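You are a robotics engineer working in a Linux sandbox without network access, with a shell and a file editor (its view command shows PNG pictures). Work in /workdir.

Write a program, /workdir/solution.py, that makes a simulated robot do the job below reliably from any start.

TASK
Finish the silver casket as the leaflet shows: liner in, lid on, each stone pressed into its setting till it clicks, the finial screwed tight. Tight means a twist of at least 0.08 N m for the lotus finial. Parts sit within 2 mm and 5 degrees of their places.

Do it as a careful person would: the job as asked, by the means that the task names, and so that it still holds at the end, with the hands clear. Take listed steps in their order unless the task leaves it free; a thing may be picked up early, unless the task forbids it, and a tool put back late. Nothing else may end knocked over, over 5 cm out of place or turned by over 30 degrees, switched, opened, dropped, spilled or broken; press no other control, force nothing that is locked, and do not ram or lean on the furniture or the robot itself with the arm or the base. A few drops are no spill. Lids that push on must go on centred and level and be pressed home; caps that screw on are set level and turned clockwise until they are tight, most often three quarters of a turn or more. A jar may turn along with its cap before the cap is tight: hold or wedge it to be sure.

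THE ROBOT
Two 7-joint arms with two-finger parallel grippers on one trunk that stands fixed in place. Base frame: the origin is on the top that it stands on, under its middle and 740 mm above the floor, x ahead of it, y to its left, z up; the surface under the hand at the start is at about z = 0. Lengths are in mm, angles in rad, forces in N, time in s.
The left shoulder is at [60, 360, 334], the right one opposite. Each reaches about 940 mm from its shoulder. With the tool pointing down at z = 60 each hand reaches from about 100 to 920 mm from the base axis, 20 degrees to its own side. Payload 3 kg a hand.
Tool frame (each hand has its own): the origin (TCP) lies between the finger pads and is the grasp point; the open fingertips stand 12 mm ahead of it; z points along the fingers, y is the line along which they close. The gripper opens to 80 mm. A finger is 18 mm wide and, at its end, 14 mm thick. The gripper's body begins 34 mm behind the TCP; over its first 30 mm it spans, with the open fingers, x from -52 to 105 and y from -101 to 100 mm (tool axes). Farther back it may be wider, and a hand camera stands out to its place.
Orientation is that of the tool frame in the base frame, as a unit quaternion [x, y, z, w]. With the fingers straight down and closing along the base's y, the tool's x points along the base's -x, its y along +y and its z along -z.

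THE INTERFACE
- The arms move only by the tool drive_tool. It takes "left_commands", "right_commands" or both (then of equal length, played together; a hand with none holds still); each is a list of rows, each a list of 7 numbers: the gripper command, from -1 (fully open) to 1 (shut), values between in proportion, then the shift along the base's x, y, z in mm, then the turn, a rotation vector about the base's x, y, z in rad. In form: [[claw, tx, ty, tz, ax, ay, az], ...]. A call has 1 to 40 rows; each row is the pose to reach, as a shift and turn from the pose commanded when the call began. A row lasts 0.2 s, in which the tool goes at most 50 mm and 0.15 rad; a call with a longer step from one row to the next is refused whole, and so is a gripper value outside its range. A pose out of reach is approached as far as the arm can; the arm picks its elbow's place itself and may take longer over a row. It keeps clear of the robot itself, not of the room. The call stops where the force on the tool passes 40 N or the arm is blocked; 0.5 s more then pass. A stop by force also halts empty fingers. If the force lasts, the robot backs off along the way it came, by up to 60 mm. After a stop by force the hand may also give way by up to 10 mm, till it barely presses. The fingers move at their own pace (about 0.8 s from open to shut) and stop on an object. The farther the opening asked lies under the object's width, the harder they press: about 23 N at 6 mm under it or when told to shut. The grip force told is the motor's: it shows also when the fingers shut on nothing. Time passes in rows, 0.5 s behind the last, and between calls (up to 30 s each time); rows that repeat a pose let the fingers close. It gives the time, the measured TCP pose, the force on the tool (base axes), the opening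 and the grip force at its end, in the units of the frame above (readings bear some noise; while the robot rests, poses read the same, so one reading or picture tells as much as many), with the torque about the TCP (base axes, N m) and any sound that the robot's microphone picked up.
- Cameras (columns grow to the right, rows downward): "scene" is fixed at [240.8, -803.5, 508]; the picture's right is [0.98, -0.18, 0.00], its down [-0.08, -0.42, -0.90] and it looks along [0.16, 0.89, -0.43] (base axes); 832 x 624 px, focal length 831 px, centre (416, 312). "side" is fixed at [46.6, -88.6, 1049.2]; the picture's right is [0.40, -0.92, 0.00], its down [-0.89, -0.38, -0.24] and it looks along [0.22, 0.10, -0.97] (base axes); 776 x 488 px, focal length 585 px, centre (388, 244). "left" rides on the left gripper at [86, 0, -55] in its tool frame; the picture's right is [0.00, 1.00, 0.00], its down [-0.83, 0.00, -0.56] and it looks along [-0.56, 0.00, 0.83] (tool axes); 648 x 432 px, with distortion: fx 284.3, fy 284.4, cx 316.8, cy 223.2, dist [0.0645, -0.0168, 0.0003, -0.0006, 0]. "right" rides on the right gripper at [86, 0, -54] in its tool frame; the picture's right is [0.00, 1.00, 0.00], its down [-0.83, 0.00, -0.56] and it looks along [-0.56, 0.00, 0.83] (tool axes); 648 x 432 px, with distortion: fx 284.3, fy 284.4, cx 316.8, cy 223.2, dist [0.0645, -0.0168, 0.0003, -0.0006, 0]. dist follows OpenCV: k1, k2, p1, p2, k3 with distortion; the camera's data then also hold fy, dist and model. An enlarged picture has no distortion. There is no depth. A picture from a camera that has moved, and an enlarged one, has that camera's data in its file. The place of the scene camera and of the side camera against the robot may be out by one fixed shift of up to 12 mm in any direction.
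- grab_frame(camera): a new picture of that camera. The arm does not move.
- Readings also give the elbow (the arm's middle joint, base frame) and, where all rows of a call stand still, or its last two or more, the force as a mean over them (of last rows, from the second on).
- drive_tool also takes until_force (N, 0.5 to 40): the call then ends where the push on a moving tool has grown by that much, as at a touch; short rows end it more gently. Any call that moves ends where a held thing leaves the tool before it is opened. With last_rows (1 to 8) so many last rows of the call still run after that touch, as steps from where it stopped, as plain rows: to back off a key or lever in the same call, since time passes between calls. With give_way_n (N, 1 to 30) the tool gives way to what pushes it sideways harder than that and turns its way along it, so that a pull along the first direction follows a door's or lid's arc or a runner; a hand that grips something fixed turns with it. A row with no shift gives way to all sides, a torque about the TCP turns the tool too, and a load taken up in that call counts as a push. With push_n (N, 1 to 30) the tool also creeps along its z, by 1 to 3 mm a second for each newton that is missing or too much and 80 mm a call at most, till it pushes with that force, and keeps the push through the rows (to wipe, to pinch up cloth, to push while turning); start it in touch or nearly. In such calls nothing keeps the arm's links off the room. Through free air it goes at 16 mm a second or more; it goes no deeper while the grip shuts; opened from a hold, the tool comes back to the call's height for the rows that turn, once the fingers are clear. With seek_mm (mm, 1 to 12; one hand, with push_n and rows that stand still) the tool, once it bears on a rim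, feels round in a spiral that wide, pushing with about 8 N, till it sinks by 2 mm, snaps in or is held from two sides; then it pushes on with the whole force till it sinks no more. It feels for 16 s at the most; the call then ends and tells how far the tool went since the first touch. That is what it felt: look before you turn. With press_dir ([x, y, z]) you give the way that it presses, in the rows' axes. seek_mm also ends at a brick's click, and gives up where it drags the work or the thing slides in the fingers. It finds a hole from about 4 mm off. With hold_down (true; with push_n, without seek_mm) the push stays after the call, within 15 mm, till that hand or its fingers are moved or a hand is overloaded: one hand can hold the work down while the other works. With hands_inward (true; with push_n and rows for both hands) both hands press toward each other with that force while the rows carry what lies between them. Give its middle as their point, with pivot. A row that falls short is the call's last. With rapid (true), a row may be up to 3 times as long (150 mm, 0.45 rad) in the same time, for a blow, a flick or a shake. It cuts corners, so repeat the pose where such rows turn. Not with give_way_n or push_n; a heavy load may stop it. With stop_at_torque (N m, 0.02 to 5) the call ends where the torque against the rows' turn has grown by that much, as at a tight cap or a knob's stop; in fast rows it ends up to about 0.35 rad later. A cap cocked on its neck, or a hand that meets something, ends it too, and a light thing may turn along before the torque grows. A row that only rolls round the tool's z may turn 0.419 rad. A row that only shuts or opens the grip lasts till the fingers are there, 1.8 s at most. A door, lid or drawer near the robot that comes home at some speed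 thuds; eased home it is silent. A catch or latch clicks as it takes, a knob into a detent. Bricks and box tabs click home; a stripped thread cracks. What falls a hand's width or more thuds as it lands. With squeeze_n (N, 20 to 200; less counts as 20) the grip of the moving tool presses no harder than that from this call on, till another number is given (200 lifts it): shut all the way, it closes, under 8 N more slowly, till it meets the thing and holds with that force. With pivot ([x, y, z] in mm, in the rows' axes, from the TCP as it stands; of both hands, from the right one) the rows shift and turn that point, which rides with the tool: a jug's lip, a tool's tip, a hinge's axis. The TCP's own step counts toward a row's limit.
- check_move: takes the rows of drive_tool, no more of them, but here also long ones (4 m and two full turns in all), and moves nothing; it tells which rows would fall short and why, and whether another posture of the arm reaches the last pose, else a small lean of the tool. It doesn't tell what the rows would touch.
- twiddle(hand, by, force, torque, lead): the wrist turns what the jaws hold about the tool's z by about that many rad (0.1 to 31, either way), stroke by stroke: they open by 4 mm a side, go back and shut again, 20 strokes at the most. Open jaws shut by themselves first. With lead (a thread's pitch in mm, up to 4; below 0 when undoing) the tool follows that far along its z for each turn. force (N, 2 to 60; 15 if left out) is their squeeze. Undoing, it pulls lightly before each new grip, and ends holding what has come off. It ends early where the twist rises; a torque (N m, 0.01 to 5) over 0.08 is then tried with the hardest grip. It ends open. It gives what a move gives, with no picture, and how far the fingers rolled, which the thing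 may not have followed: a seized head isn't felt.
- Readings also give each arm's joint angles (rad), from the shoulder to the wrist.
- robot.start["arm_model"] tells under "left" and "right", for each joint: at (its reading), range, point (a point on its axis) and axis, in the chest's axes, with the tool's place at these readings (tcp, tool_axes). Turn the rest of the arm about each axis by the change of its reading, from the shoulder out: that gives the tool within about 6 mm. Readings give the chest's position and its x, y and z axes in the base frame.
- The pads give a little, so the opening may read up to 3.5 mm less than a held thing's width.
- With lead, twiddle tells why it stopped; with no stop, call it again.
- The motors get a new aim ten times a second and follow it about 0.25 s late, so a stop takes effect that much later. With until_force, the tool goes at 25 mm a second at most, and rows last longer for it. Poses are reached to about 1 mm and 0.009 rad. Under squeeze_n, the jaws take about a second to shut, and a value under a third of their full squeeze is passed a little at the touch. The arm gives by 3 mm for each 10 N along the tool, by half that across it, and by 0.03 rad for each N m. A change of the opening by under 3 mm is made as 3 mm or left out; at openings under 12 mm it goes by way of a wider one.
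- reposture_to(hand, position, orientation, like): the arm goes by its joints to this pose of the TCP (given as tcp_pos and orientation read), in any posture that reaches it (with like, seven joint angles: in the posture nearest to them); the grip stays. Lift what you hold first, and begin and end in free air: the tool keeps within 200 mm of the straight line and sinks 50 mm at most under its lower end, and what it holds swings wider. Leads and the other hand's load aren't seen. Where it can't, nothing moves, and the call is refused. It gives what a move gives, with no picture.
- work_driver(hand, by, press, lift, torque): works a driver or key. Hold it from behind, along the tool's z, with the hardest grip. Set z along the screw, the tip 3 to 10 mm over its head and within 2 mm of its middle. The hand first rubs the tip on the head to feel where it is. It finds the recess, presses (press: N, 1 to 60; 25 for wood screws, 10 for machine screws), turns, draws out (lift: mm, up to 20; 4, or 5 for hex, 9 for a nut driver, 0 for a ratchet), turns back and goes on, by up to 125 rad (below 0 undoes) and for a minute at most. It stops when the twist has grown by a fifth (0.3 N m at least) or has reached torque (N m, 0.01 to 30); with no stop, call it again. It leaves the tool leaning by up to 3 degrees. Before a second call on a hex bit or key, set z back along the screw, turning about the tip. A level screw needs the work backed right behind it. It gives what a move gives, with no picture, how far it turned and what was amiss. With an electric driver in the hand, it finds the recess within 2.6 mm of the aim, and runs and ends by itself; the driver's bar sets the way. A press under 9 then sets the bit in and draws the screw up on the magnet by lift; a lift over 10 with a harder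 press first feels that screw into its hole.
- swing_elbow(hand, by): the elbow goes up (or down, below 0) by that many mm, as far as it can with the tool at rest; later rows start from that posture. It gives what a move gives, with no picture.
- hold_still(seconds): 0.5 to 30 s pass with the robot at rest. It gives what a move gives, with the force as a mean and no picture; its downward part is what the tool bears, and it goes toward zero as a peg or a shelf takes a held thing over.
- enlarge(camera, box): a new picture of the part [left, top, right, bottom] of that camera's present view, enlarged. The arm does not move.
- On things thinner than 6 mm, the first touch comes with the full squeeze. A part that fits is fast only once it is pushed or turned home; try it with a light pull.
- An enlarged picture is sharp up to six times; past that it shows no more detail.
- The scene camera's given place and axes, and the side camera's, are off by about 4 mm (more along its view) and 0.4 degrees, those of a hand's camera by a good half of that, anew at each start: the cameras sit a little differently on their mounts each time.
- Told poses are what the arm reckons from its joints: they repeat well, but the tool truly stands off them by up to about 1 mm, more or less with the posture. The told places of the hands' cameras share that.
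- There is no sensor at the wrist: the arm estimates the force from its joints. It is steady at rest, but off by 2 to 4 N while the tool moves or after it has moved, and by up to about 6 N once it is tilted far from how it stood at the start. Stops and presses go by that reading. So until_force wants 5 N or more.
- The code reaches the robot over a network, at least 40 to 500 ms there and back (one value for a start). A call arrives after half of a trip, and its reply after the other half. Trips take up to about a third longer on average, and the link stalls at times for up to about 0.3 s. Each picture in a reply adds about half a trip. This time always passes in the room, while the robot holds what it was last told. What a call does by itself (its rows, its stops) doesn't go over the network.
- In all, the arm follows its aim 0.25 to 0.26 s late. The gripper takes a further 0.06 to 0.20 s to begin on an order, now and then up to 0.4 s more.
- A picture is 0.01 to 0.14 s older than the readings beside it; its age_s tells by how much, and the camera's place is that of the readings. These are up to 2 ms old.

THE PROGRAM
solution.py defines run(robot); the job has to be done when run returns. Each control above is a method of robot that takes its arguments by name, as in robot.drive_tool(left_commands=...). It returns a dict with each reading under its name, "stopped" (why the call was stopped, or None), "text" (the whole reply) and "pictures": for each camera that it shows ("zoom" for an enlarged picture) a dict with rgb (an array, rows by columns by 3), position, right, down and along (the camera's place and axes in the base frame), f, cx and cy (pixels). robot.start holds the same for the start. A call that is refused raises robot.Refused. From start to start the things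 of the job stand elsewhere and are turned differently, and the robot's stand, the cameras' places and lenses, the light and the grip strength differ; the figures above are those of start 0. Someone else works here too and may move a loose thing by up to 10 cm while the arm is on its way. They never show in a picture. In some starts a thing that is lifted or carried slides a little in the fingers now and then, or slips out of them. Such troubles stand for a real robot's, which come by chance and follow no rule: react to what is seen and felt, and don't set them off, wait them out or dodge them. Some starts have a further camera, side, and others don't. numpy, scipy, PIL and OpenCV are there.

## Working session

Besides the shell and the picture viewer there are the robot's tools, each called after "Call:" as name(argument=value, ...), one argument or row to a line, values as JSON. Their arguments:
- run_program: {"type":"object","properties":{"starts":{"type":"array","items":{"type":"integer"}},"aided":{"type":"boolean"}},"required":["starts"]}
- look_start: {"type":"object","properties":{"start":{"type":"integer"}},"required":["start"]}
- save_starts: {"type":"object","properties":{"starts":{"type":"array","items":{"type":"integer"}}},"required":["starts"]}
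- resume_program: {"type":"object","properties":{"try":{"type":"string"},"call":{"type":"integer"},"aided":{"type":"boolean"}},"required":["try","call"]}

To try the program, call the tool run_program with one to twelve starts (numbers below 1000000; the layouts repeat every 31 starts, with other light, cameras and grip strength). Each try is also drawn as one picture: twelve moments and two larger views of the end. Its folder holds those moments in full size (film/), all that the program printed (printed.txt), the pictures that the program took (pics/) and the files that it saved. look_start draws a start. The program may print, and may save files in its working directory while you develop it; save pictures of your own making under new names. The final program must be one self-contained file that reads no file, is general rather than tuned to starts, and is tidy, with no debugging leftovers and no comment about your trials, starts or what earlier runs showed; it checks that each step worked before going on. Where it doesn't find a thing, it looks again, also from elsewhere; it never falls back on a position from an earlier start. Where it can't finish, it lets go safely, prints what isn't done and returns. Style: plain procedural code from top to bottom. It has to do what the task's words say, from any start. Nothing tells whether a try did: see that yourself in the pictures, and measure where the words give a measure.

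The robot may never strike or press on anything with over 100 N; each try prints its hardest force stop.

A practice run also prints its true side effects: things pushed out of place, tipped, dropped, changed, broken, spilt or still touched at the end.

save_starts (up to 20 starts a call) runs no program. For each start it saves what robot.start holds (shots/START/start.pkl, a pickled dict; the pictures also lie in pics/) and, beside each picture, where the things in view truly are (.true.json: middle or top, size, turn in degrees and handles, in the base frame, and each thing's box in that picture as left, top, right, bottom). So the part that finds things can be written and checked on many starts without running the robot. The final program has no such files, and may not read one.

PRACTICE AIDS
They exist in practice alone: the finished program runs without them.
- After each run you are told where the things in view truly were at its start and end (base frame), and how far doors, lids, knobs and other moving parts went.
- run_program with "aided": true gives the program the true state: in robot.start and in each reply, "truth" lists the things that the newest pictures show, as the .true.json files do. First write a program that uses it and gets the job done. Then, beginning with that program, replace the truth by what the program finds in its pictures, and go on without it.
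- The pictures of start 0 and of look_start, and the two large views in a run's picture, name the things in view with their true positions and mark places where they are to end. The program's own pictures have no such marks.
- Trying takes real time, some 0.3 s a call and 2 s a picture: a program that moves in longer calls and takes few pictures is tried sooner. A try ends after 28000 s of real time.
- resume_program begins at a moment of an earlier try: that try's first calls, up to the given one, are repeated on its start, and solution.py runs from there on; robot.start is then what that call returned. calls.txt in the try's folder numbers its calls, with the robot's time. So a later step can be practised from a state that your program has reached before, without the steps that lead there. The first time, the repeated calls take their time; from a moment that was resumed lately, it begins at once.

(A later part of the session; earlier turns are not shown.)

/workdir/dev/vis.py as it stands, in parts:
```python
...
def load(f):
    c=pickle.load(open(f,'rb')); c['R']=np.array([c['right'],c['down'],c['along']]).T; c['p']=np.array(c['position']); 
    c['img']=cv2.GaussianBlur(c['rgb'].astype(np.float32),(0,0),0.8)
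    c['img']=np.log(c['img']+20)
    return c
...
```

View /workdir/v/m.png

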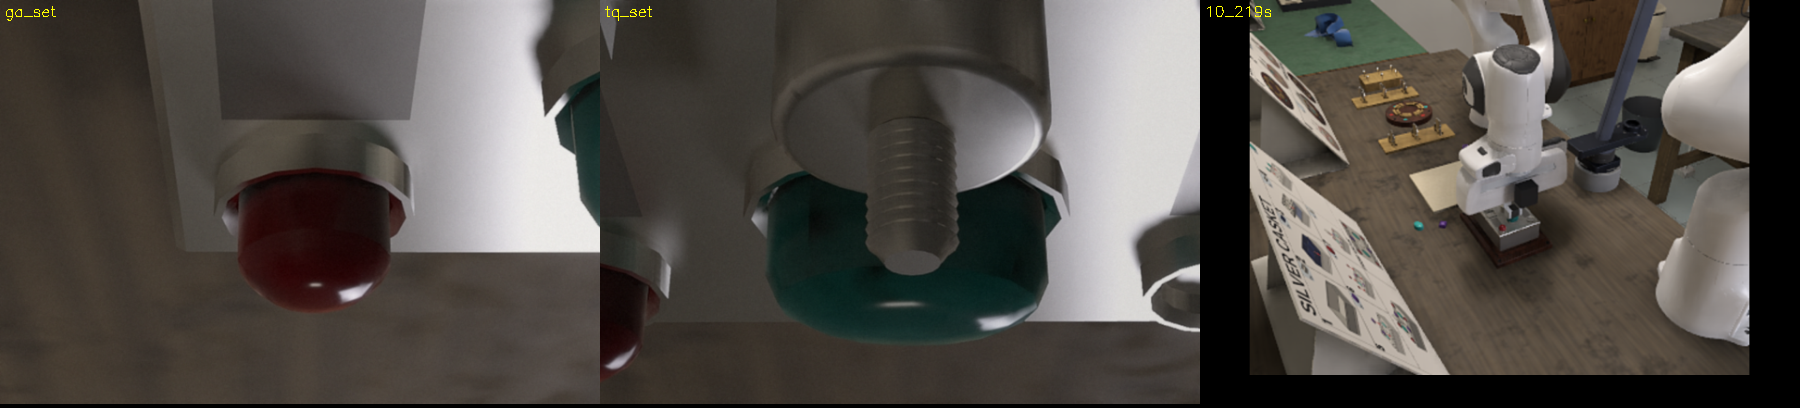

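```bash
cd /workdir; ls; ls dev runs; cat dev/base.py
```

```text
dev
list.txt
pics
plot_layouts.py
runs
shots
solution.py
start0
tools_list.py
v
dev:
base.py
c1.py
c2.py
c3.py
c4.py
c5.py
c6.py
e1.py
e2.py
e3.py
e4.py
e5.py
k004.npy
lid004.npy
mont.py
vis.py

runs:
003_start1
004_start1
005_start1
006_start1
007_start1
import numpy as np, cv2, pickle, time
from scipy.spatial.transform import Rotation as Rot
np.set_printoptions(precision=2,suppress=True,linewidth=160)
S={}
def init(robot):
    S['robot']=robot; S['r']=robot.start; S['claw']={'left':-1,'right':-1}; S['n']=0; S['am']=robot.start.get('arm_model')
def note(r):
    if 'left_tcp_pos' in r: S['r']=r
    return r
def pose(h):
    r=S['r']; return np.array(r[h+'_tcp_pos'],float), Rot.from_quat(r[h+'_orientation']).as_matrix()
def down(yaw=0,tilt=0,roll=0):
    # yaw deg about z ; tilt deg about tool y
    return Rot.from_euler('z',yaw,degrees=True).as_matrix()@np.diag([-1.,1,-1])@Rot.from_euler('y',tilt,degrees=True).as_matrix()@Rot.from_euler('x',roll,degrees=True).as_matrix()
def rows_to(h,p,R=None,claw=None,step=45,astep=0.14,hold=0):
    p0,R0=pose(h)
    if R is None:R=R0
    if claw is None: claw=S['claw'][h]
    d=np.array(p,float)-p0; w=Rot.from_matrix(R@R0.T).as_rotvec()
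    n=max(1,int(np.ceil(max(np.linalg.norm(d)/step,np.linalg.norm(w)/astep))))
    rows=[[claw,*(d*k/n),*(w*k/n)] for k in range(1,n+1)]
    return [[float(v) for v in r] for r in rows+[rows[-1]]*hold]
def go(h,p,R=None,claw=None,step=45,hold=0,**kw):
    rows=rows_to(h,p,R,claw,step,hold=hold)
    if claw is not None:S['claw'][h]=claw
    r=note(S['robot'].drive_tool(**{h+'_commands':rows},**kw))
    p1,R1=pose(h)
    print(h,'go',np.array(p),'err',p1-p, 'rot',np.degrees(Rot.from_matrix(R1@R.T).as_rotvec()) if R is not None else '','stop',r['stopped'],'F',r[h+'_ft_force'],'w',r[h+'_width'],'t',r['time_s'],list(r.get('pictures',{})))
    return r
def proj(c,P):
    d=np.atleast_2d(P)-c['position']; z=d@c['along']; x=d@c['right']/z; y=d@c['down']/z
    if 'dist' in c:
        k1,k2,p1,p2,k3=c['dist']; r2=x*x+y*y; g=1+k1*r2+k2*r2*r2
        x,y=x*g+2*p1*x*y+p2*(r2+2*x*x),y*g+p1*(r2+2*y*y)+2*p2*x*y
    return np.c_[c['cx']+c['f']*x,c['cy']+c.get('fy',c['f'])*y]
def save(name,c):
    cv2.imwrite(name+'.png',c['rgb'][:,:,::-1]); 
    pickle.dump(dict(c,reading={k:v for k,v in S['r'].items() if k not in('pictures','text')}),open(name+'.pkl','wb'))
def frame(cam,name=None):
    r=S['robot'].grab_frame(camera=cam); c=r['pictures'][cam]
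    if name: save(name,c)
    return c
def zoom(cam,box,name=None):
    r=S['robot'].enlarge(camera=cam,box=[int(v) for v in box]); c=r['pictures']['zoom']
    if name: save(name,c)
    return c
def zoom_at(cam,c,P,half,name=None):
    u=proj(c,P)[0]; z=(np.array(P)-c['position'])@c['along']; k=half*c['f']/z
    H,W=c['rgb'].shape[:2]
    return zoom(cam,[max(0,u[0]-k),max(0,u[1]-k),min(W,u[0]+k),min(H,u[1]+k)],name)
def truth(r,name): return [t for t in r['truth'] if t['name']==name]
def rotm(a,t):
    K=np.array([[0,-a[2],a[1]],[a[2],0,-a[0]],[-a[1],a[0],0]])
    return np.eye(3)+np.sin(t)[...,None,None]*K+(1-np.cos(t))[...,None,None]*(K@K)
def fk(h,q,am=None):
    m=(am or S['am'])[h]; q=np.atleast_2d(q); N=len(q)
    R=np.tile(np.eye(3),(N,1,1)); t=np.tile([0,0,334.],(N,1)); P=[];A=[]
    for j in range(7):
        a=np.array(m['axis'][j]);a/=np.linalg.norm(a);p=np.array(m['point'][j])
        P.append(R@p+t);A.append(R@a)
        R=R@rotm(a,q[:,j]-m['at'][j]); t=P[-1]-R@p
    return R@np.array(m['tcp'])+t,R@np.array(m['tool_axes']).T,np.stack(P,1),np.stack(A,1)
def ik(h,p,Rt,q,it=60):
    m=S['am'][h]; lo,hi=np.array(m['range']).T; q=np.atleast_2d(q).copy()
    for _ in range(it):
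        t,R,P,A=fk(h,q)
        e=np.c_[(p-t)/300,Rot.from_matrix(Rt@R.transpose(0,2,1)).as_rotvec()]
        J=np.concatenate([np.cross(A,t[:,None]-P)/300,A],2)
        dq=(J@np.linalg.solve(J.transpose(0,2,1)@J+1e-3*np.eye(6),e[...,None]))[...,0]
        dq*=np.minimum(1,.4/np.abs(dq).max(1,keepdims=True).clip(1e-9))
        q=np.clip(q+dq,lo+.05,hi-.05)
    return q,np.linalg.norm(e,axis=1)*300
def joints(h): return np.array(S['r'][h+'_joint angles'])
def repost(h,p,R,like=None):
    t0=S['r']['time_s']
    kw={} if like is None else {'like':[float(v) for v in like]}
    try:
        r=note(S['robot'].reposture_to(hand=h,position=[float(v) for v in p],orientation=Rot.from_matrix(R).as_quat().tolist(),**kw))
    except S['robot'].Refused as e:
        print('refused',e); return None
    p1,R1=pose(h)
    print(h,'repost',np.array(p),'err',p1-p,np.degrees(Rot.from_matrix(R1@R.T).as_rotvec()),'q',joints(h),'like',like,'dt',round(r['time_s']-t0,1),r['stopped'],[k for k in r if not k.startswith(('left','right','chest','time','truth','pict','stopped','text'))])
    return r
def check(h,p,R):
    r=S['robot'].check_move(**{h+'_commands':rows_to(h,p,R)}); return r['text']
def extra(r): return {k:(v[-60:] if k=='stopped' and v and 'asked' not in v else 'UF' if k=='stopped' and v else v) for k,v in r.items() if not k.startswith(('stopped in','stops so','left','right','chest','time','truth','pict','text'))}
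def mv(h,p=None,R=None,w=None,step=45,hold=0,quiet=False,**kw):
    # tracked commanded pose
    C=S.setdefault('cmd',{}); 
    if h not in C: C[h]=pose(h)
    p0,R0=C[h]; p=p0 if p is None else np.array(p,float); R=R0 if R is None else R
    if w is not None: S['claw'][h]=1-w/40
    d=p-p0; rv=Rot.from_matrix(R@R0.T).as_rotvec()
    n=max(1,int(np.ceil(max(np.linalg.norm(d)/step,np.linalg.norm(rv)/.14))))
    rows=[[float(v) for v in [S['claw'][h],*(d*k/n),*(rv*k/n)]] for k in list(range(1,n+1))+[n]*hold]
    r=note(S['robot'].drive_tool(**{h+'_commands':rows},**kw)); C[h]=(p,R)
    p1,R1=pose(h)
    if r['stopped'] or 'push_n' in kw: C[h]=(p1,R1)
    if not quiet: print(h,'mv',p,kw or '','err',p1-p,np.degrees(Rot.from_matrix(R1@R.T).as_rotvec()),'F',r[h+'_ft_force'],'w',r[h+'_width'],r[h+'_grasp_force'],'t',r['time_s'],{k:v for k,v in extra(r).items() if v is not None})
    return r
def still(h,t=.5):
    r=note(S['robot'].hold_still(seconds=t)); p,R=pose(h); c=S['cmd'][h]
    print('   still',p,'err',p-c[0],np.degrees(Rot.from_matrix(R@c[1].T).as_rotvec()),'F',r[h+'_ft_force'],'T',r[h+'_wrist_torque'],r[h+'_width'],{k:v for k,v in extra(r).items() if v is not None})
def shot(h,P,half,name):
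    c=frame(h); return zoom_at(h,c,P,half,name)
```

```bash
cd /workdir; cat dev/vis.py; cat dev/e5.py; cat dev/c5.py
```

```text
import numpy as np, cv2, pickle, glob
from scipy.spatial.transform import Rotation as Rot
from scipy.optimize import least_squares
np.set_printoptions(precision=2,suppress=True,linewidth=160)
def load(f):
    c=pickle.load(open(f,'rb')); c['R']=np.array([c['right'],c['down'],c['along']]).T; c['p']=np.array(c['position']); 
    c['img']=cv2.GaussianBlur(c['rgb'].astype(np.float32),(0,0),0.8)
    c['img']=np.log(c['img']+20)
    return c
def tool(c,h):
    r=c['reading']; return np.array(r[h+'_tcp_pos']),Rot.from_quat(r[h+'_orientation']).as_matrix()
def cor(c,k):
    return dict(c,p=c['p']+c['R']@k[:3],R=c['R']@Rot.from_rotvec(np.radians(k[3:6])).as_matrix())
def proj(c,P):
    d=(P-c['p'])@c['R']; x=d[...,0]/d[...,2]; y=d[...,1]/d[...,2]
    if 'dist' in c:
        k1,k2,p1,p2,k3=c['dist']; r2=x*x+y*y; g=1+k1*r2+k2*r2*r2
        x,y=x*g+2*p1*x*y+p2*(r2+2*x*x),y*g+p1*(r2+2*y*y)+2*p2*x*y
    return np.stack([c['cx']+c['f']*x,c['cy']+c.get('fy',c['f'])*y],-1)
def samp(img,uv,off=0.0):
    s=uv.shape[:-1]; u=(uv.reshape(s[0],-1,2)-off).astype(np.float32)
    return cv2.remap(img,u,None,cv2.INTER_LINEAR,borderMode=cv2.BORDER_REPLICATE).reshape(*s,-1)
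def rectify(c,o,ax,ay,hx,hy,res):
    xs=np.arange(-hx,hx+1e-6,res);ys=np.arange(-hy,hy+1e-6,res)
    P=np.array(o)+xs[None,:,None]*np.array(ax)+ys[:,None,None]*np.array(ay)
    return samp(c['rgb'],proj(c,P),.5)
def poly(pts,step=3,closed=True,trim=0.5):
    pts=np.array(pts,float); P=[];T=[]
    for a,b in zip(pts,np.roll(pts,-1,0)) if closed else zip(pts[:-1],pts[1:]):
        n=int(step); t=(np.arange(n)+.5)/n
        P.append(a+t[:,None]*(b-a));T.append(np.tile((b-a)/np.linalg.norm(b-a),(n,1)))
    return np.vstack(P),np.vstack(T)
def rect(a,b,z,n=20,c=(0,0)): return poly([[c[0]+a,c[1]+b,z],[c[0]-a,c[1]+b,z],[c[0]-a,c[1]-b,z],[c[0]+a,c[1]-b,z]],n)
def ring(a,b,z,n=24,c=(0,0)):
    t=np.arange(n)*2*np.pi/n; T=np.c_[-a*np.sin(t),b*np.cos(t),0*t]
    return np.c_[c[0]+a*np.cos(t),c[1]+b*np.sin(t),z+0*t],T/np.linalg.norm(T,axis=1,keepdims=True)
def cat(*L): return np.vstack([l[0] for l in L]),np.vstack([l[1] for l in L])
def place(E,x):
    R=Rot.from_euler('xyz',x[3:6],degrees=True).as_matrix(); return E[0]@R.T+x[:3],E[1]@R.T
def normals(c,P,T):
    uv=proj(c,P); t=proj(c,P+T*.1)-uv; t/=np.linalg.norm(t,axis=-1,keepdims=True)+1e-12
    return uv,np.stack([t[...,1],-t[...,0]],-1),t
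def match(c,P,T,reach):
    uv,n,t=normals(c,P,T); s=np.arange(-reach-1,reach+1.01,.5)
    pr=sum(samp(c['img'],uv[:,None]+s[None,:,None]*n[:,None]+k*t[:,None],.5) for k in(-2,0,2))/3
    g=np.linalg.norm(pr[:,2:]-pr[:,:-2],axis=2); s=s[1:-1]
    w=g*np.exp(-.5*(s/reach)**2); i=w[:,1:-1].argmax(1)+1; r=np.arange(len(i))
    a,b,d=g[r,i-1],g[r,i],g[r,i+1]; den=np.minimum(a-2*b+d,-1e-6)
    o=s[i]+.5*np.clip(.5*(a-d)/den,-1,1)
    H,W=c['img'].shape[:2]; ok=(uv[:,0]>3)&(uv[:,0]<W-3)&(uv[:,1]>3)&(uv[:,1]<H-3)&(b>=a)&(b>=d)
    return uv+o[:,None]*n,n,ok*np.minimum(b/.08,1)
def icp(model,x,reaches,prior=None,fs=.5):
    # model(x)-> list of (cam,P,T)
    x=np.array(x,float); x0=x.copy()
    for reach in reaches:
        M=[match(c,P,T,reach) for c,P,T in model(x)]
        def res(x):
            r=[((proj(c,P)-m[0])*m[1]).sum(1)*m[2] for (c,P,T),m in zip(model(x),M)]
            if prior is not None: r.append((x-x0)/prior)
            return np.concatenate(r)
        o=least_squares(res,x,loss='cauchy',f_scale=max(fs,reach/5),max_nfev=8,x_scale=1.0); x=o.x
    return x,np.median(np.abs(o.fun))
def cem(c,E,x0,sig,n=400,it=8,seed=0):
    rng=np.random.default_rng(seed); x=np.array(x0,float); sig=np.array(sig,float)
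    z=(x[:3]-c['p'])@c['R'][:,2]; ppm=c['f']/z
    for k in range(it):
        b=np.clip(sig[:2].max()*ppm*.35,.8,6)
        im=cv2.GaussianBlur(c['img'].mean(2),(0,0),b); G=np.dstack([cv2.Sobel(im,-1,1,0),cv2.Sobel(im,-1,0,1)])*b/8
        X=x+rng.normal(size=(n,6))*sig; X[0]=x
        R=Rot.from_euler('xyz',X[:,3:],degrees=True).as_matrix()
        uv=proj(c,E[0]@R.transpose(0,2,1)+X[:,None,:3]); nn=normals(c,*place(E,x))[1]
        s=np.tanh(np.abs((samp(G,uv,.5)*nn).sum(2))/.05).mean(1)
        e=X[np.argsort(-s)[:n//16]]; x=e.mean(0); sig=np.maximum(e.std(0)*1.2,sig*.4)
    return x,s.max()
def draw(c,P,scale=1):
    im=c['rgb'][:,:,::-1].copy(); im=cv2.resize(im,None,fx=scale,fy=scale)
    for u in proj(c,P)*scale: cv2.circle(im,(int(u[0]),int(u[1])),1,(0,255,0),-1)
    return im
def sheet(name,ims,cols,w=None):
    if w: ims=[cv2.resize(i,(w,int(w*i.shape[0]/i.shape[1])),interpolation=cv2.INTER_AREA) for i in ims]
    H=max(i.shape[0] for i in ims);W=max(i.shape[1] for i in ims)
    ims=[cv2.copyMakeBorder(i,0,H-i.shape[0],0,W-i.shape[1],0) for i in ims]
    while len(ims)%cols: ims.append(ims[0]*0)
    cv2.imwrite(name,np.vstack([np.hstack(ims[i:i+cols]) for i in range(0,len(ims),cols)]))
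def grid(im,hx,hy,res,st=1,lab=5):
    im=np.ascontiguousarray(im[:,:,::-1])
    for v in np.arange(-300,301,st):
        i=int(round((v+hx)/res)); j=int(round((v+hy)/res))
        col=(0,255,255) if v%lab==0 else (0,160,160)
        if abs(v)<=hx: cv2.line(im,(i,0),(i,6),col); cv2.putText(im,str(v),(i-8,18),0,.35,col) if v%lab==0 else 0
        if abs(v)<=hy: cv2.line(im,(0,j),(6,j),col); cv2.putText(im,str(v),(8,j+4),0,.35,col) if v%lab==0 else 0
    return im
def run(robot):
    init(robot); h='right'; S['claw'][h]=1-20/40
    Lp=np.array([263.4,61.8,56])
    def press(nm,tgt,yaw,top):
        mv(h,[tgt[0],tgt[1],115],down(yaw),w=0,hold=3,quiet=True)
        mv(h,[tgt[0],tgt[1],56+top+12+8],quiet=True)
        mv(h,[tgt[0],tgt[1],56+top+12-2],step=1,until_force=5)
        for f in (8,12,16,20,25,30):
            r=mv(h,hold=3,push_n=f)
        mv(h,S['cmd'][h][0]+[0,0,40]); del S['cmd']; mv(h,[tgt[0],tgt[1],100],down(yaw,-25),w=30,quiet=True); shot(h,[tgt[0],tgt[1],60],16,nm+'_set'); mv(h,[tgt[0],tgt[1],120],down(yaw),quiet=True)
    press('ga',Lp+[29,46,0],90,10)
    press('tq',Lp+[0,31,0],90,11)
    d=np.array([np.cos(np.radians(128.39)),np.sin(np.radians(128.39)),0]); B=np.array([132.03,-95.33,10.2])
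    al=40; R=down(128.39,al); c=B+16*d; p=c-R@np.array([-2,0,6.8])
    print(p)
    mv(h,[220,-50,180],down(128.39),w=40,quiet=True)
    for al2 in (40,30,20,10):
        print(al2,check(h,c-down(128.39,al2)@np.array([-2,0,6.8]),down(128.39,al2)))
from vis import *
D='../runs/005_start1/'; k=np.load('k004.npy')
def L(n): return [cor(load(f),k) for f in sorted(glob.glob(D+n+'_*.pkl'))]
W={'tq':[-1,1,0],'am':[0,-1,1],'ga':[1,-1,0]}
A=np.arange(96)*2*np.pi/96; N=np.c_[np.cos(A),np.sin(A)]
def hull(c,w):
    s=np.log(cv2.GaussianBlur(c['rgb'].astype(np.float32),(0,0),1)+12)@np.array(w,np.float32)
    bg=np.median(s); fg=np.median(s[s>bg+.4]); m=(s>(bg+fg)/2).astype(np.uint8)
    n,lab,st,_=cv2.connectedComponentsWithStats(m); m=lab==1+st[1:,4].argmax()
    print('  bg fg',bg,fg,np.percentile(s[m],[5,95]))
    pts=np.argwhere(m)[:,::-1]+.5
    return (pts@N.T).max(0)+.3
def mesh(a,b,n,prof):
    t=np.arange(n)*2*np.pi/n; o=np.c_[a*np.cos(t),b*np.sin(t)] if n>4 else np.array([[a,b],[-a,b],[-a,-b],[a,-b]])
    return np.vstack([np.c_[o*s,np.full(n,z)] for s,z in prof])
ims=[]
for nm,x0,(a,b,H),ns in (('tq',[225,191.7,0,123],(8,11,11),(16,20,24)),('am',[360,-11.3,0,-127],(6.5,6.5,10),(4,)),('ga',[275,160.7,0,-81],(6,6,10),(16,20,24,32))):
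    cs=L(nm); hs=[hull(c,W[nm]) for c in cs]
    for n in ns:
        def V(x): 
            prof=[(x[4],0),(x[5],x[6]),(x[7],H-x[8]),(x[9],H)]
            return place((mesh(a,b,n,prof),np.zeros((1,3))),np.r_[x[:3],0,0,x[3]])[0]
        def res(x): return np.concatenate([(proj(c,V(x)+np.r_[x[10+2*i:12+2*i],0])@N.T).max(0)-h for i,(c,h) in enumerate(zip(cs,hs))]+[x[10:]*3,[(x[7]-.8)*1,(x[9]-.45)*1,(x[8]-1)*1]])
        o=least_squares(res,[*x0,1,1,7,.8,1,.45]+[0,0]*len(cs)); print(nm,n,o.x,np.sqrt(np.mean(o.fun**2)))
    for i in(0,1,len(cs)-1): ims.append(draw(cs[i],V(o.x)+np.r_[o.x[10+2*i:12+2*i],0])[50:390,150:500])
sheet('../v/m.png',ims,5)
```

```bash
cd /workdir; ls runs/007_start1 runs/007_start1/*; cat runs/007_start1/printed.txt; tail -45 runs/007_start1/calls.txt | cut -c1-400; cat dev/e4.py
```

```text
runs/007_start1/calls.txt
runs/007_start1/film.png
runs/007_start1/ga_set.pkl
runs/007_start1/ga_set.png
runs/007_start1/printed.txt
runs/007_start1/solution.py
runs/007_start1/tq_set.pkl
runs/007_start1/tq_set.png

runs/007_start1:
calls.txt
film
film.png
ga_set.pkl
ga_set.png
pics
printed.txt
solution.py
tq_set.pkl
tq_set.png

runs/007_start1/film:
00_95s.png
01_100s.png
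02_112s.png
03_118s.png
04_133s.png
05_140s.png
06_156s.png
07_165s.png
08_186s.png
09_196s.png
10_219s.png
11_226s.png

runs/007_start1/pics:
228_right.json
228_right.png
229_zoom.json
229_zoom.png
244_right.json
244_right.png
245_zoom.json
245_zoom.png
right mv [292.4 107.8  76. ] {'until_force': 5} err [0.6 0.4 3.7] [-0.32 -0.16 -0.16] F [-0.6, 0.0, -0.8] w 0.0 19.5 t 195.0 {'stopped': 'UF'}
right mv [293.  108.2  79.7] {'push_n': 8} err [ 0.  -0.1 -1.4] [ 0.16 -0.16  0.08] F [-0.4, 0.4, 6.3] w 0.0 19.6 t 196.4 {'heard': 'snap'}
right mv [293.  108.1  78.3] {'push_n': 12} err [ 0.   0.1 -0.1] [0. 0. 0.] F [-1.1, -1.4, 11.4] w 0.0 19.5 t 197.8 {}
right mv [293.  108.2  78.2] {'push_n': 16} err [ 0.   0.1 -0.1] [-0.08 -0.08 -0.  ] F [-1.8, -3.2, 16.1] w 0.0 19.3 t 199.2 {}
right mv [293.  108.3  78.1] {'push_n': 20} err [0.1 0.1 0. ] [0. 0. 0.] F [-2.4, -4.6, 19.2] w 0.0 19.0 t 200.6 {}
right mv [293.1 108.4  78.1] {'push_n': 25} err [ 0.   0.1 -0.1] [0. 0. 0.] F [-3.3, -6.5, 24.4] w 0.0 19.7 t 201.9 {}
right mv [293.1 108.5  78. ] {'push_n': 30} err [0.1 0.  0. ] [0. 0. 0.] F [-4.2, -8.5, 29.6] w 0.0 19.5 t 203.3 {}
right mv [293.2 108.5 118. ]  err [ -0.7  -1.3 -12.8] [-0.08  0.24 -0.08] F [-0.5, 0.1, -0.7] w 0.0 19.9 t 204.1 {}
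right mv [263.4  92.8  77. ] {'until_force': 5} err [0.6 0.2 3.7] [0.   0.16 0.16] F [0.5, -0.2, 1.4] w 0.0 19.5 t 212.0 {'stopped': 'UF'}
right mv [264.   93.   80.7] {'push_n': 8} err [ 0.1  0.2 -0.1] [0. 0. 0.] F [-0.3, -1.9, 6.3] w 0.0 19.5 t 213.4 {}
right mv [264.1  93.2  80.6] {'push_n': 12} err [0.  0.1 0. ] [ 0.08 -0.08 -0.  ] F [-1.1, -3.5, 11.5] w 0.0 19.6 t 214.8 {}
right mv [264.1  93.3  80.6] {'push_n': 16} err [ 0.1  0.1 -0.1] [-0.08  0.08  0.  ] F [-1.7, -4.9, 14.8] w 0.0 19.8 t 216.3 {}
right mv [264.2  93.4  80.5] {'push_n': 20} err [0. 0. 0.] [ 0.08 -0.08 -0.  ] F [-2.5, -7.1, 19.9] w 0.0 19.3 t 217.7 {}
right mv [264.2  93.4  80.5] {'push_n': 25} err [ 0.   0.  -0.1] [ 0.   -0.    0.16] F [-3.5, -9.0, 25.5] w 0.0 19.8 t 219.1 {}
right mv [264.2  93.4  80.4] {'push_n': 30} err [0. 0. 0.] [0. 0. 0.] F [-4.0, -10.1, 28.4] w 0.0 20.0 t 220.4 {}
right mv [264.2  93.4 120.4]  err [ -0.8  -0.5 -10.5] [-0.    0.   -0.16] F [1.4, 0.7, -1.1] w 0.0 19.6 t 221.2 {}
[120.33 -80.56  16.69]
40 right hand would fall short: row 6 (row 6: the arm would meet the robot's body; short by 5.0 mm and 0.017 rad; no clear posture reaches the last pose from here; it does with the tool turned by [-0.122, 0.157, -0.175] rad about the base axes)
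30 every row is in reach
20 every row is in reach
10 every row is in reach
174 179.3 s drive_tool
175 181.1 s drive_tool
176 182.9 s drive_tool
177 182.9 s grab_frame
178 183.1 s enlarge
179 185.6 s drive_tool
180 186.7 s hold_still
181 187.5 s drive_tool
182 188.8 s drive_tool
183 188.9 s grab_frame
184 189.1 s enlarge
185 190.5 s drive_tool
186 191.9 s drive_tool
187 192.7 s drive_tool
188 195.0 s drive_tool
189 196.4 s drive_tool
190 197.8 s drive_tool
191 199.2 s drive_tool
192 200.6 s drive_tool
193 201.9 s drive_tool
194 203.3 s drive_tool
195 204.1 s drive_tool
196 205.6 s drive_tool
197 205.7 s grab_frame
198 205.8 s enlarge
199 207.2 s drive_tool
200 208.6 s drive_tool
201 209.4 s drive_tool
202 212.0 s drive_tool
203 213.4 s drive_tool
204 214.8 s drive_tool
205 216.3 s drive_tool
206 217.7 s drive_tool
207 219.1 s drive_tool
208 220.4 s drive_tool
209 221.2 s drive_tool
210 222.6 s drive_tool
211 222.7 s grab_frame
212 222.8 s enlarge
213 224.3 s drive_tool
214 225.9 s drive_tool
215 225.9 s check_move
216 226.0 s check_move
217 226.1 s check_move
218 226.2 s check_move
def run(robot):
    init(robot); h='right'; S['claw'][h]=0
    Lp=np.array([263.4,61.8,56])
    mv(h,[263,61,160],down(90))
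    # fingertip height
    mv(h,[263,61-46,85],down(90),w=0); mv(h,[263,61-46,60],step=2,until_force=5); still(h); del S['cmd']; mv(h,[263,61-46,120]); del S['cmd']
    def stone(nm,P,yaw,w,tgt,tyaw,zt):
        mv(h,[P[0],P[1],120],down(yaw),w=w+14,quiet=True); mv(h,[P[0],P[1],40],quiet=True);mv(h,[P[0],P[1],zt]); mv(h,w=0,hold=4); still(h)
        mv(h,[P[0],P[1],110],quiet=True); shot(h,pose(h)[0]+[0,0,-10],16,nm+'_held')
        mv(h,[tgt[0],tgt[1],110],down(tyaw),quiet=True)
        mv(h,[tgt[0],tgt[1],56+zt+8]); still(h); shot(h,pose(h)[0]+[0,0,-14],22,nm+'_over')
        mv(h,[tgt[0],tgt[1],56+zt-4],step=1.5,until_force=5); still(h); shot(h,pose(h)[0]+[0,0,-10],16,nm+'_touch')
        for f in (10,18,26):
            mv(h,hold=5,push_n=f)
        shot(h,pose(h)[0]+[0,0,-10],16,nm+'_pressed')
        mv(h,w=w+8,hold=3); still(h); mv(h,[tgt[0],tgt[1],110]); del S['cmd']; mv(h,[tgt[0],tgt[1],100],down(tyaw,-25)); shot(h,[tgt[0],tgt[1],60],16,nm+'_set'); mv(h,[tgt[0],tgt[1],120],down(tyaw),quiet=True)
    stone('tq',[225.1,191.5],123.7,22,Lp+[0,31,0],90,15.5)
    stone('am',[360.2,-11.1],53.8,13,Lp+[29,0,0],0,15.5)
    stone('ga',[274.6,160.6],90,12,Lp+[29,46,0],90,15.5)
```

```bash
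cd /workdir; head -60 list.txt; python3 -c "
import pickle
s=pickle.load(open('shots/0/start.pkl','rb'))
print(s.keys()); print(s['text']); print(s['arm_model'])
"; cat shots/0/pics/000_scene.true.json
```

```text
== start 0 ['scene', 'right', 'left', 'side'] L [625.1, 225.9, 340.0] R [607.8, -254.5, 292.0] chest [-0.0, -0.1, 334.0] sh [60.0, 360.0, 0.0] scene [ 240.8 -803.5  508. ]
    casket lid [68, 142, 16] [118, 82, 32] yaw 178.0 tilt 0 
    leaflet [564, -560, 133] [420, 193, 265] yaw -90.0 tilt 0 
    leaflet [583, -44, 133] [420, 193, 265] yaw -84.0 tilt 0 
    lotus finial [138, -94, 11] [21, 21, 34] yaw 11.0 tilt 90 
    oval turquoise [261, -146, 14] [16, 22, 11] yaw -81.0 tilt 0 
    oval turquoise [335, -256, 5] [16, 22, 11] yaw -69.0 tilt 176 
    round garnet [154, 54, 5] [12, 12, 10] yaw 59.0 tilt 0 
    round garnet [176, -38, 5] [12, 12, 10] yaw 106.0 tilt 0 
    round garnet [370, -3, 5] [12, 12, 10] yaw 136.0 tilt 0 
    round garnet [411, 11, 5] [12, 12, 10] yaw 170.0 tilt 0 
    sorting board [295, -162, 4] [145, 160, 8] yaw -90.0 tilt 0 
    square amethyst [92, -72, 5] [13, 13, 10] yaw -76.0 tilt 0 
    square amethyst [365, -56, 5] [13, 13, 10] yaw -150.0 tilt 0 
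    teal-stone link [293, -392, 25] [40, 10, 34] yaw -90.0 tilt 0 
    teal-stone link [353, -392, 25] [40, 10, 34] yaw -90.0 tilt 0 
    velvet liner [398, 268, 14] [108, 72, 28] yaw -57.0 tilt 0 
== start 1 ['scene', 'right', 'left', 'side'] L [473.4, 224.4, 320.4] R [492.3, -187.7, 340.1] chest [0.3, -0.2, 334.0] sh [60.0, 360.0, 0.0] scene [605.8 670.1 624.4]
    casket lid [261, 318, 16] [118, 82, 32] yaw 21.0 tilt 0 
    leaflet [587, 121, 133] [420, 193, 265] yaw -86.0 tilt 0 
    lotus finial [122, -83, 11] [21, 21, 34] yaw -52.0 tilt 90 
    oval turquoise [225, 191, 6] [16, 22, 11] yaw 123.0 tilt 0 
    oval turquoise [403, -29, 6] [16, 22, 11] yaw 19.0 tilt 0 
    round garnet [100, -200, 5] [12, 12, 10] yaw -137.0 tilt 0 
    round garnet [145, -34, 5] [12, 12, 10] yaw -135.0 tilt 0 
    round garnet [171, -158, 5] [12, 12, 10] yaw -102.0 tilt 0 
    round garnet [275, 160, 5] [12, 12, 10] yaw -81.0 tilt 0 
    silver casket [263, 60, 32] [116, 80, 40] yaw -90.0 tilt 0 
    sorting board [283, -125, 4] [145, 160, 8] yaw -90.0 tilt 0 
    square amethyst [202, -249, 5] [13, 13, 10] yaw 152.0 tilt 0 
    square amethyst [360, -12, 5] [13, 13, 10] yaw -127.0 tilt 0 
    teal-stone link [293, -342, 25] [40, 10, 34] yaw -90.0 tilt 0 
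    teal-stone link [353, -342, 25] [40, 10, 34] yaw -90.0 tilt 0 
    velvet liner [119, 74, 14] [108, 72, 28] yaw -109.0 tilt 0 
== start 2 ['scene', 'right', 'left', 'side'] L [544.2, 251.9, 301.0] R [659.1, -217.2, 321.7] chest [0.1, -0.1, 334.1] sh [60.0, 360.0, 0.0] scene [ 618.3 -732.9  522.2]
    casket lid [376, 370, 16] [118, 82, 32] yaw -76.0 tilt 0 
    leaflet [564, -510, 133] [420, 193, 265] yaw -90.0 tilt 0 
    leaflet [575, 110, 133] [420, 193, 265] yaw -84.0 tilt 0 
    lotus finial [265, 183, 11] [21, 21, 34] yaw -116.0 tilt 90 
    oval turquoise [86, 75, 6] [16, 22, 11] yaw -163.0 tilt 0 
    oval turquoise [384, 31, 6] [16, 22, 11] yaw 135.0 tilt 0 
    round garnet [86, -189, 5] [12, 12, 10] yaw 106.0 tilt 0 
    round garnet [141, 77, 5] [12, 12, 10] yaw -82.0 tilt 0 
    round garnet [232, -145, 13] [12, 12, 10] yaw 75.0 tilt 0 
    round garnet [412, -27, 5] [12, 12, 10] yaw -154.0 tilt 0 
    silver casket [263, 60, 32] [116, 80, 40] yaw -90.0 tilt 0 
    square amethyst [338, -108, 13] [13, 13, 10] yaw -100.0 tilt 0 
    square amethyst [472, -191, 5] [13, 13, 10] yaw -96.0 tilt 0 
    teal-stone link [353, -342, 25] [40, 10, 34] yaw -90.0 tilt 0 
    velvet liner [376, 171, 14] [108, 72, 28] yaw 105.0 tilt 0 
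== start 3 ['scene', 'right', 'left', 'side'] L [435.6, 351.9, 342.8] R [588.0, -135.0, 270.6] chest [-0.0, -0.0, 334.1] sh [60.0, 360.0, 0.0] scene [ 535.1 -442.8  813.2]
    casket lid [311, 413, 16] [118, 82, 32] yaw 83.0 tilt 0 
    leaflet [514, -460, 133] [420, 193, 265] yaw -90.0 tilt 0 
    leaflet [547, 113, 133] [420, 193, 265] yaw -81.0 tilt 0 
    lotus finial [359, -98, 11] [21, 21, 34] yaw 168.0 tilt 90 
    oval turquoise [250, -210, 6] [16, 22, 11] yaw -156.0 tilt 0 
    oval turquoise [309, 73, 6] [16, 22, 11] yaw -86.0 tilt 0 
    round garnet [14, -153, 5] [12, 12, 10] yaw -42.0 tilt 0 
    round garnet [80, 220, 5] [12, 12, 10] yaw 176.0 tilt 0 
    round garnet [214, -202, 5] [12, 12, 10] yaw 44.0 tilt 0 
dict_keys(['stopped', 'text', 'time_s', 'left_tcp_pos', 'left_orientation', 'left_ft_force', 'left_wrist_torque', 'left_width', 'left_grasp_force', 'left_joint angles', 'left_elbow', 'right_tcp_pos', 'right_orientation', 'right_ft_force', 'right_wrist_torque', 'right_width', 'right_grasp_force', 'right_joint angles', 'right_elbow', 'chest position', 'chest axes', 'pictures', 'arm_model'])
time_s: 0.0
left_tcp_pos: [625.1, 225.9, 340.0]
left_orientation: [0.0, 1.0, 0.0, 0.0]
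left_ft_force: [0.0, 0.0, 0.0]
left_wrist_torque: [0.0, 0.0, 0.0]
left_width: 80.1
left_grasp_force: 0.0
left_joint angles: [0.15, 0.093, 0.086, 1.93, -0.009, 1.117, 0.239]
left_elbow: [169.1, 336.1, 641.0]
right_tcp_pos: [607.8, -254.5, 292.0]
right_orientation: [0.0, 1.0, 0.0, -0.001]
right_ft_force: [0.0, 0.0, 0.0]
right_wrist_torque: [0.0, 0.0, 0.0]
right_width: 80.1
right_grasp_force: 0.1
right_joint angles: [0.099, 0.072, 0.093, 2.087, -0.009, 0.984, 0.197]
right_elbow: [163.1, -342.0, 642.8]
chest position: [-0.0, -0.1, 334.0]
chest axes: [[1.0, -0.0002, 0.0], [0.0002, 1.0, 0.0], [0.0, 0.0, 1.0]]
{'left': {'at': [0.15045, 0.0932, 0.085, 1.93086, -0.00873, 1.11771, 0.23859], 'range': [[-2.86234, 2.86234], [-1.72788, 1.72788], [-2.86234, 2.86234], [0.10472, 3.03687], [-2.86234, 2.86234], [-0.57596, 3.12414], [-3.64774, 2.07694]], 'point': [[60.0, 360.0, 0.0], [60.0, 360.0, 0.0], [89.1, 355.6, 314.7], [168.9, 336.4, 307.0], [539.7, 246.8, 213.1], [539.7, 246.8, 213.1], [625.2, 226.0, 106.2]], 'axis': [[0.0, 0.0, -1.0], [0.15, 0.9887, 0.0], [-0.092, 0.014, -0.9957], [0.233, 0.9724, -0.0079], [-0.8736, 0.2129, 0.4376], [0.2367, 0.9716, 0.0], [0.0, 0.0001, 1.0]], 'slides': [False, False, False, False, False, False, False], 'tcp': [625.2, 226.0, 6.2], 'tool_axes': [[-1.0, 0.0003, 0.0], [0.0003, 1.0, -0.0001], [0.0, -0.0001, -1.0]]}, 'right': {'at': [0.09931, 0.07103, 0.09303, 2.08811, -0.00838, 0.98402, 0.19722], 'range': [[-2.86234, 2.86234], [-1.72788, 1.72788], [-2.86234, 2.86234], [0.10472, 3.03687], [-2.86234, 2.86234], [-0.57596, 3.12414], [-3.64774, 2.07694]], 'point': [[60.0, -360.0, 0.0], [60.0, -360.0, 0.0], [82.3, -357.8, 315.2], [163.1, -342.0, 309.4], [521.5, -271.4, 165.0], [521.5, -271.4, 165.0], [607.7, -254.2, 57.9]], 'axis': [[0.0, 0.0, 1.0], [-0.0991,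 0.9951, 0.0], [0.0707, 0.007, 0.9975], [-0.1909, 0.9816, 0.0066], [0.816, 0.1624, -0.5548], [-0.1954, 0.9807, -0.0003], [-0.0011, -0.0006, -1.0]], 'slides': [False, False, False, False, False, False, False], 'tcp': [607.5, -254.3, -42.1], 'tool_axes': [[-1.0, 0.0006, 0.0011], [0.0006, 1.0, -0.0006], [-0.0011, -0.0006, -1.0]]}}
{"time_s": 0.0, "things": [{"name": "velvet liner", "centre": [398.0, 268.0, 14.0], "size": [108.0, 72.0, 28.0], "yaw": -57.0, "tilt": 0, "foot_top_z": [0.0, 28.0], "box": [350, 274, 438, 327]}, {"name": "casket lid", "centre": [68.0, 142.0, 16.0], "size": [118.0, 82.0, 32.0], "yaw": 178.0, "tilt": 0, "foot_top_z": [0.0, 32.0], "box": [98, 346, 199, 389]}, {"name": "oval turquoise", "centre": [261.0, -146.0, 14.0], "size": [16.0, 22.0, 11.0], "yaw": -81.0, "tilt": 0, "foot_top_z": [8.0, 19.0], "box": [310, 479, 333, 496]}, {"name": "oval turquoise", "centre": [335.0, -256.0, 5.0], "size": [16.0, 22.0, 11.0], "yaw": -69.0, "tilt": 176, "foot_top_z": [-1.0, 12.0], "box": [405, 550, 428, 571]}, {"name": "square amethyst", "centre": [92.0, -72.0, 5.0], "size": [13.0, 13.0, 10.0], "yaw": -76.0, "tilt": 0, "foot_top_z": [0.0, 10.0], "box": [142, 461, 158, 476]}, {"name": "square amethyst", "centre": [365.0, -56.0, 5.0], "size": [13.0, 13.0, 10.0], "yaw": -150.0, "tilt": 0, "foot_top_z": [0.0, 10.0], "box": [402, 425, 418, 439]}, {"name": "round garnet", "centre": [411.0, 11.0, 5.0], "size": [12.0, 12.0, 10.0], "yaw": 170.0, "tilt": 0, "foot_top_z": [0.0, 10.0], "box": [433, 391, 444, 402]}, {"name": "round garnet", "centre": [370.0, -3.0, 5.0], "size": [12.0, 12.0, 10.0], "yaw": 136.0, "tilt": 0, "foot_top_z": [0.0, 10.0], "box": [401, 400, 412, 412]}, {"name": "round garnet", "centre": [154.0, 54.0, 5.0], "size": [12.0, 12.0, 10.0], "yaw": 59.0, "tilt":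 0, "foot_top_z": [0.0, 10.0], "box": [211, 393, 222, 404]}, {"name": "round garnet", "centre": [176.0, -38.0, 5.0], "size": [12.0, 12.0, 10.0], "yaw": 106.0, "tilt": 0, "foot_top_z": [0.0, 10.0], "box": [229, 435, 240, 447]}, {"name": "lotus finial", "centre": [138.0, -94.0, 11.0], "size": [21.0, 21.0, 34.0], "yaw": 11.0, "tilt": 90, "foot_top_z": [0.0, 21.0], "box": [177, 459, 213, 482]}, {"name": "leaflet", "centre": [583.0, -44.0, 133.0], "size": [420.0, 193.0, 265.0], "yaw": -84.0, "tilt": 0, "foot_top_z": [0.0, 265.0], "box": [457, 135, 798, 545]}, {"name": "leaflet", "centre": [564.0, -560.0, 133.0], "size": [420.0, 193.0, 265.0], "yaw": -90.0, "tilt": 0, "foot_top_z": [0.0, 265.0], "box": [602, 327, 832, 624]}, {"name": "teal-stone link", "centre": [353.0, -392.0, 25.0], "size": [40.0, 10.0, 34.0], "yaw": -90.0, "tilt": 0, "foot_top_z": [8.0, 42.0]}, {"name": "sorting board", "centre": [295.0, -162.0, 4.0], "size": [145.0, 160.0, 8.0], "yaw": -90.0, "tilt": 0, "foot_top_z": [0.0, 8.0], "box": [273, 446, 455, 564]}, {"name": "teal-stone link", "centre": [293.0, -392.0, 25.0], "size": [40.0, 10.0, 34.0], "yaw": -90.0, "tilt": 0, "foot_top_z": [8.0, 42.0]}]}
```

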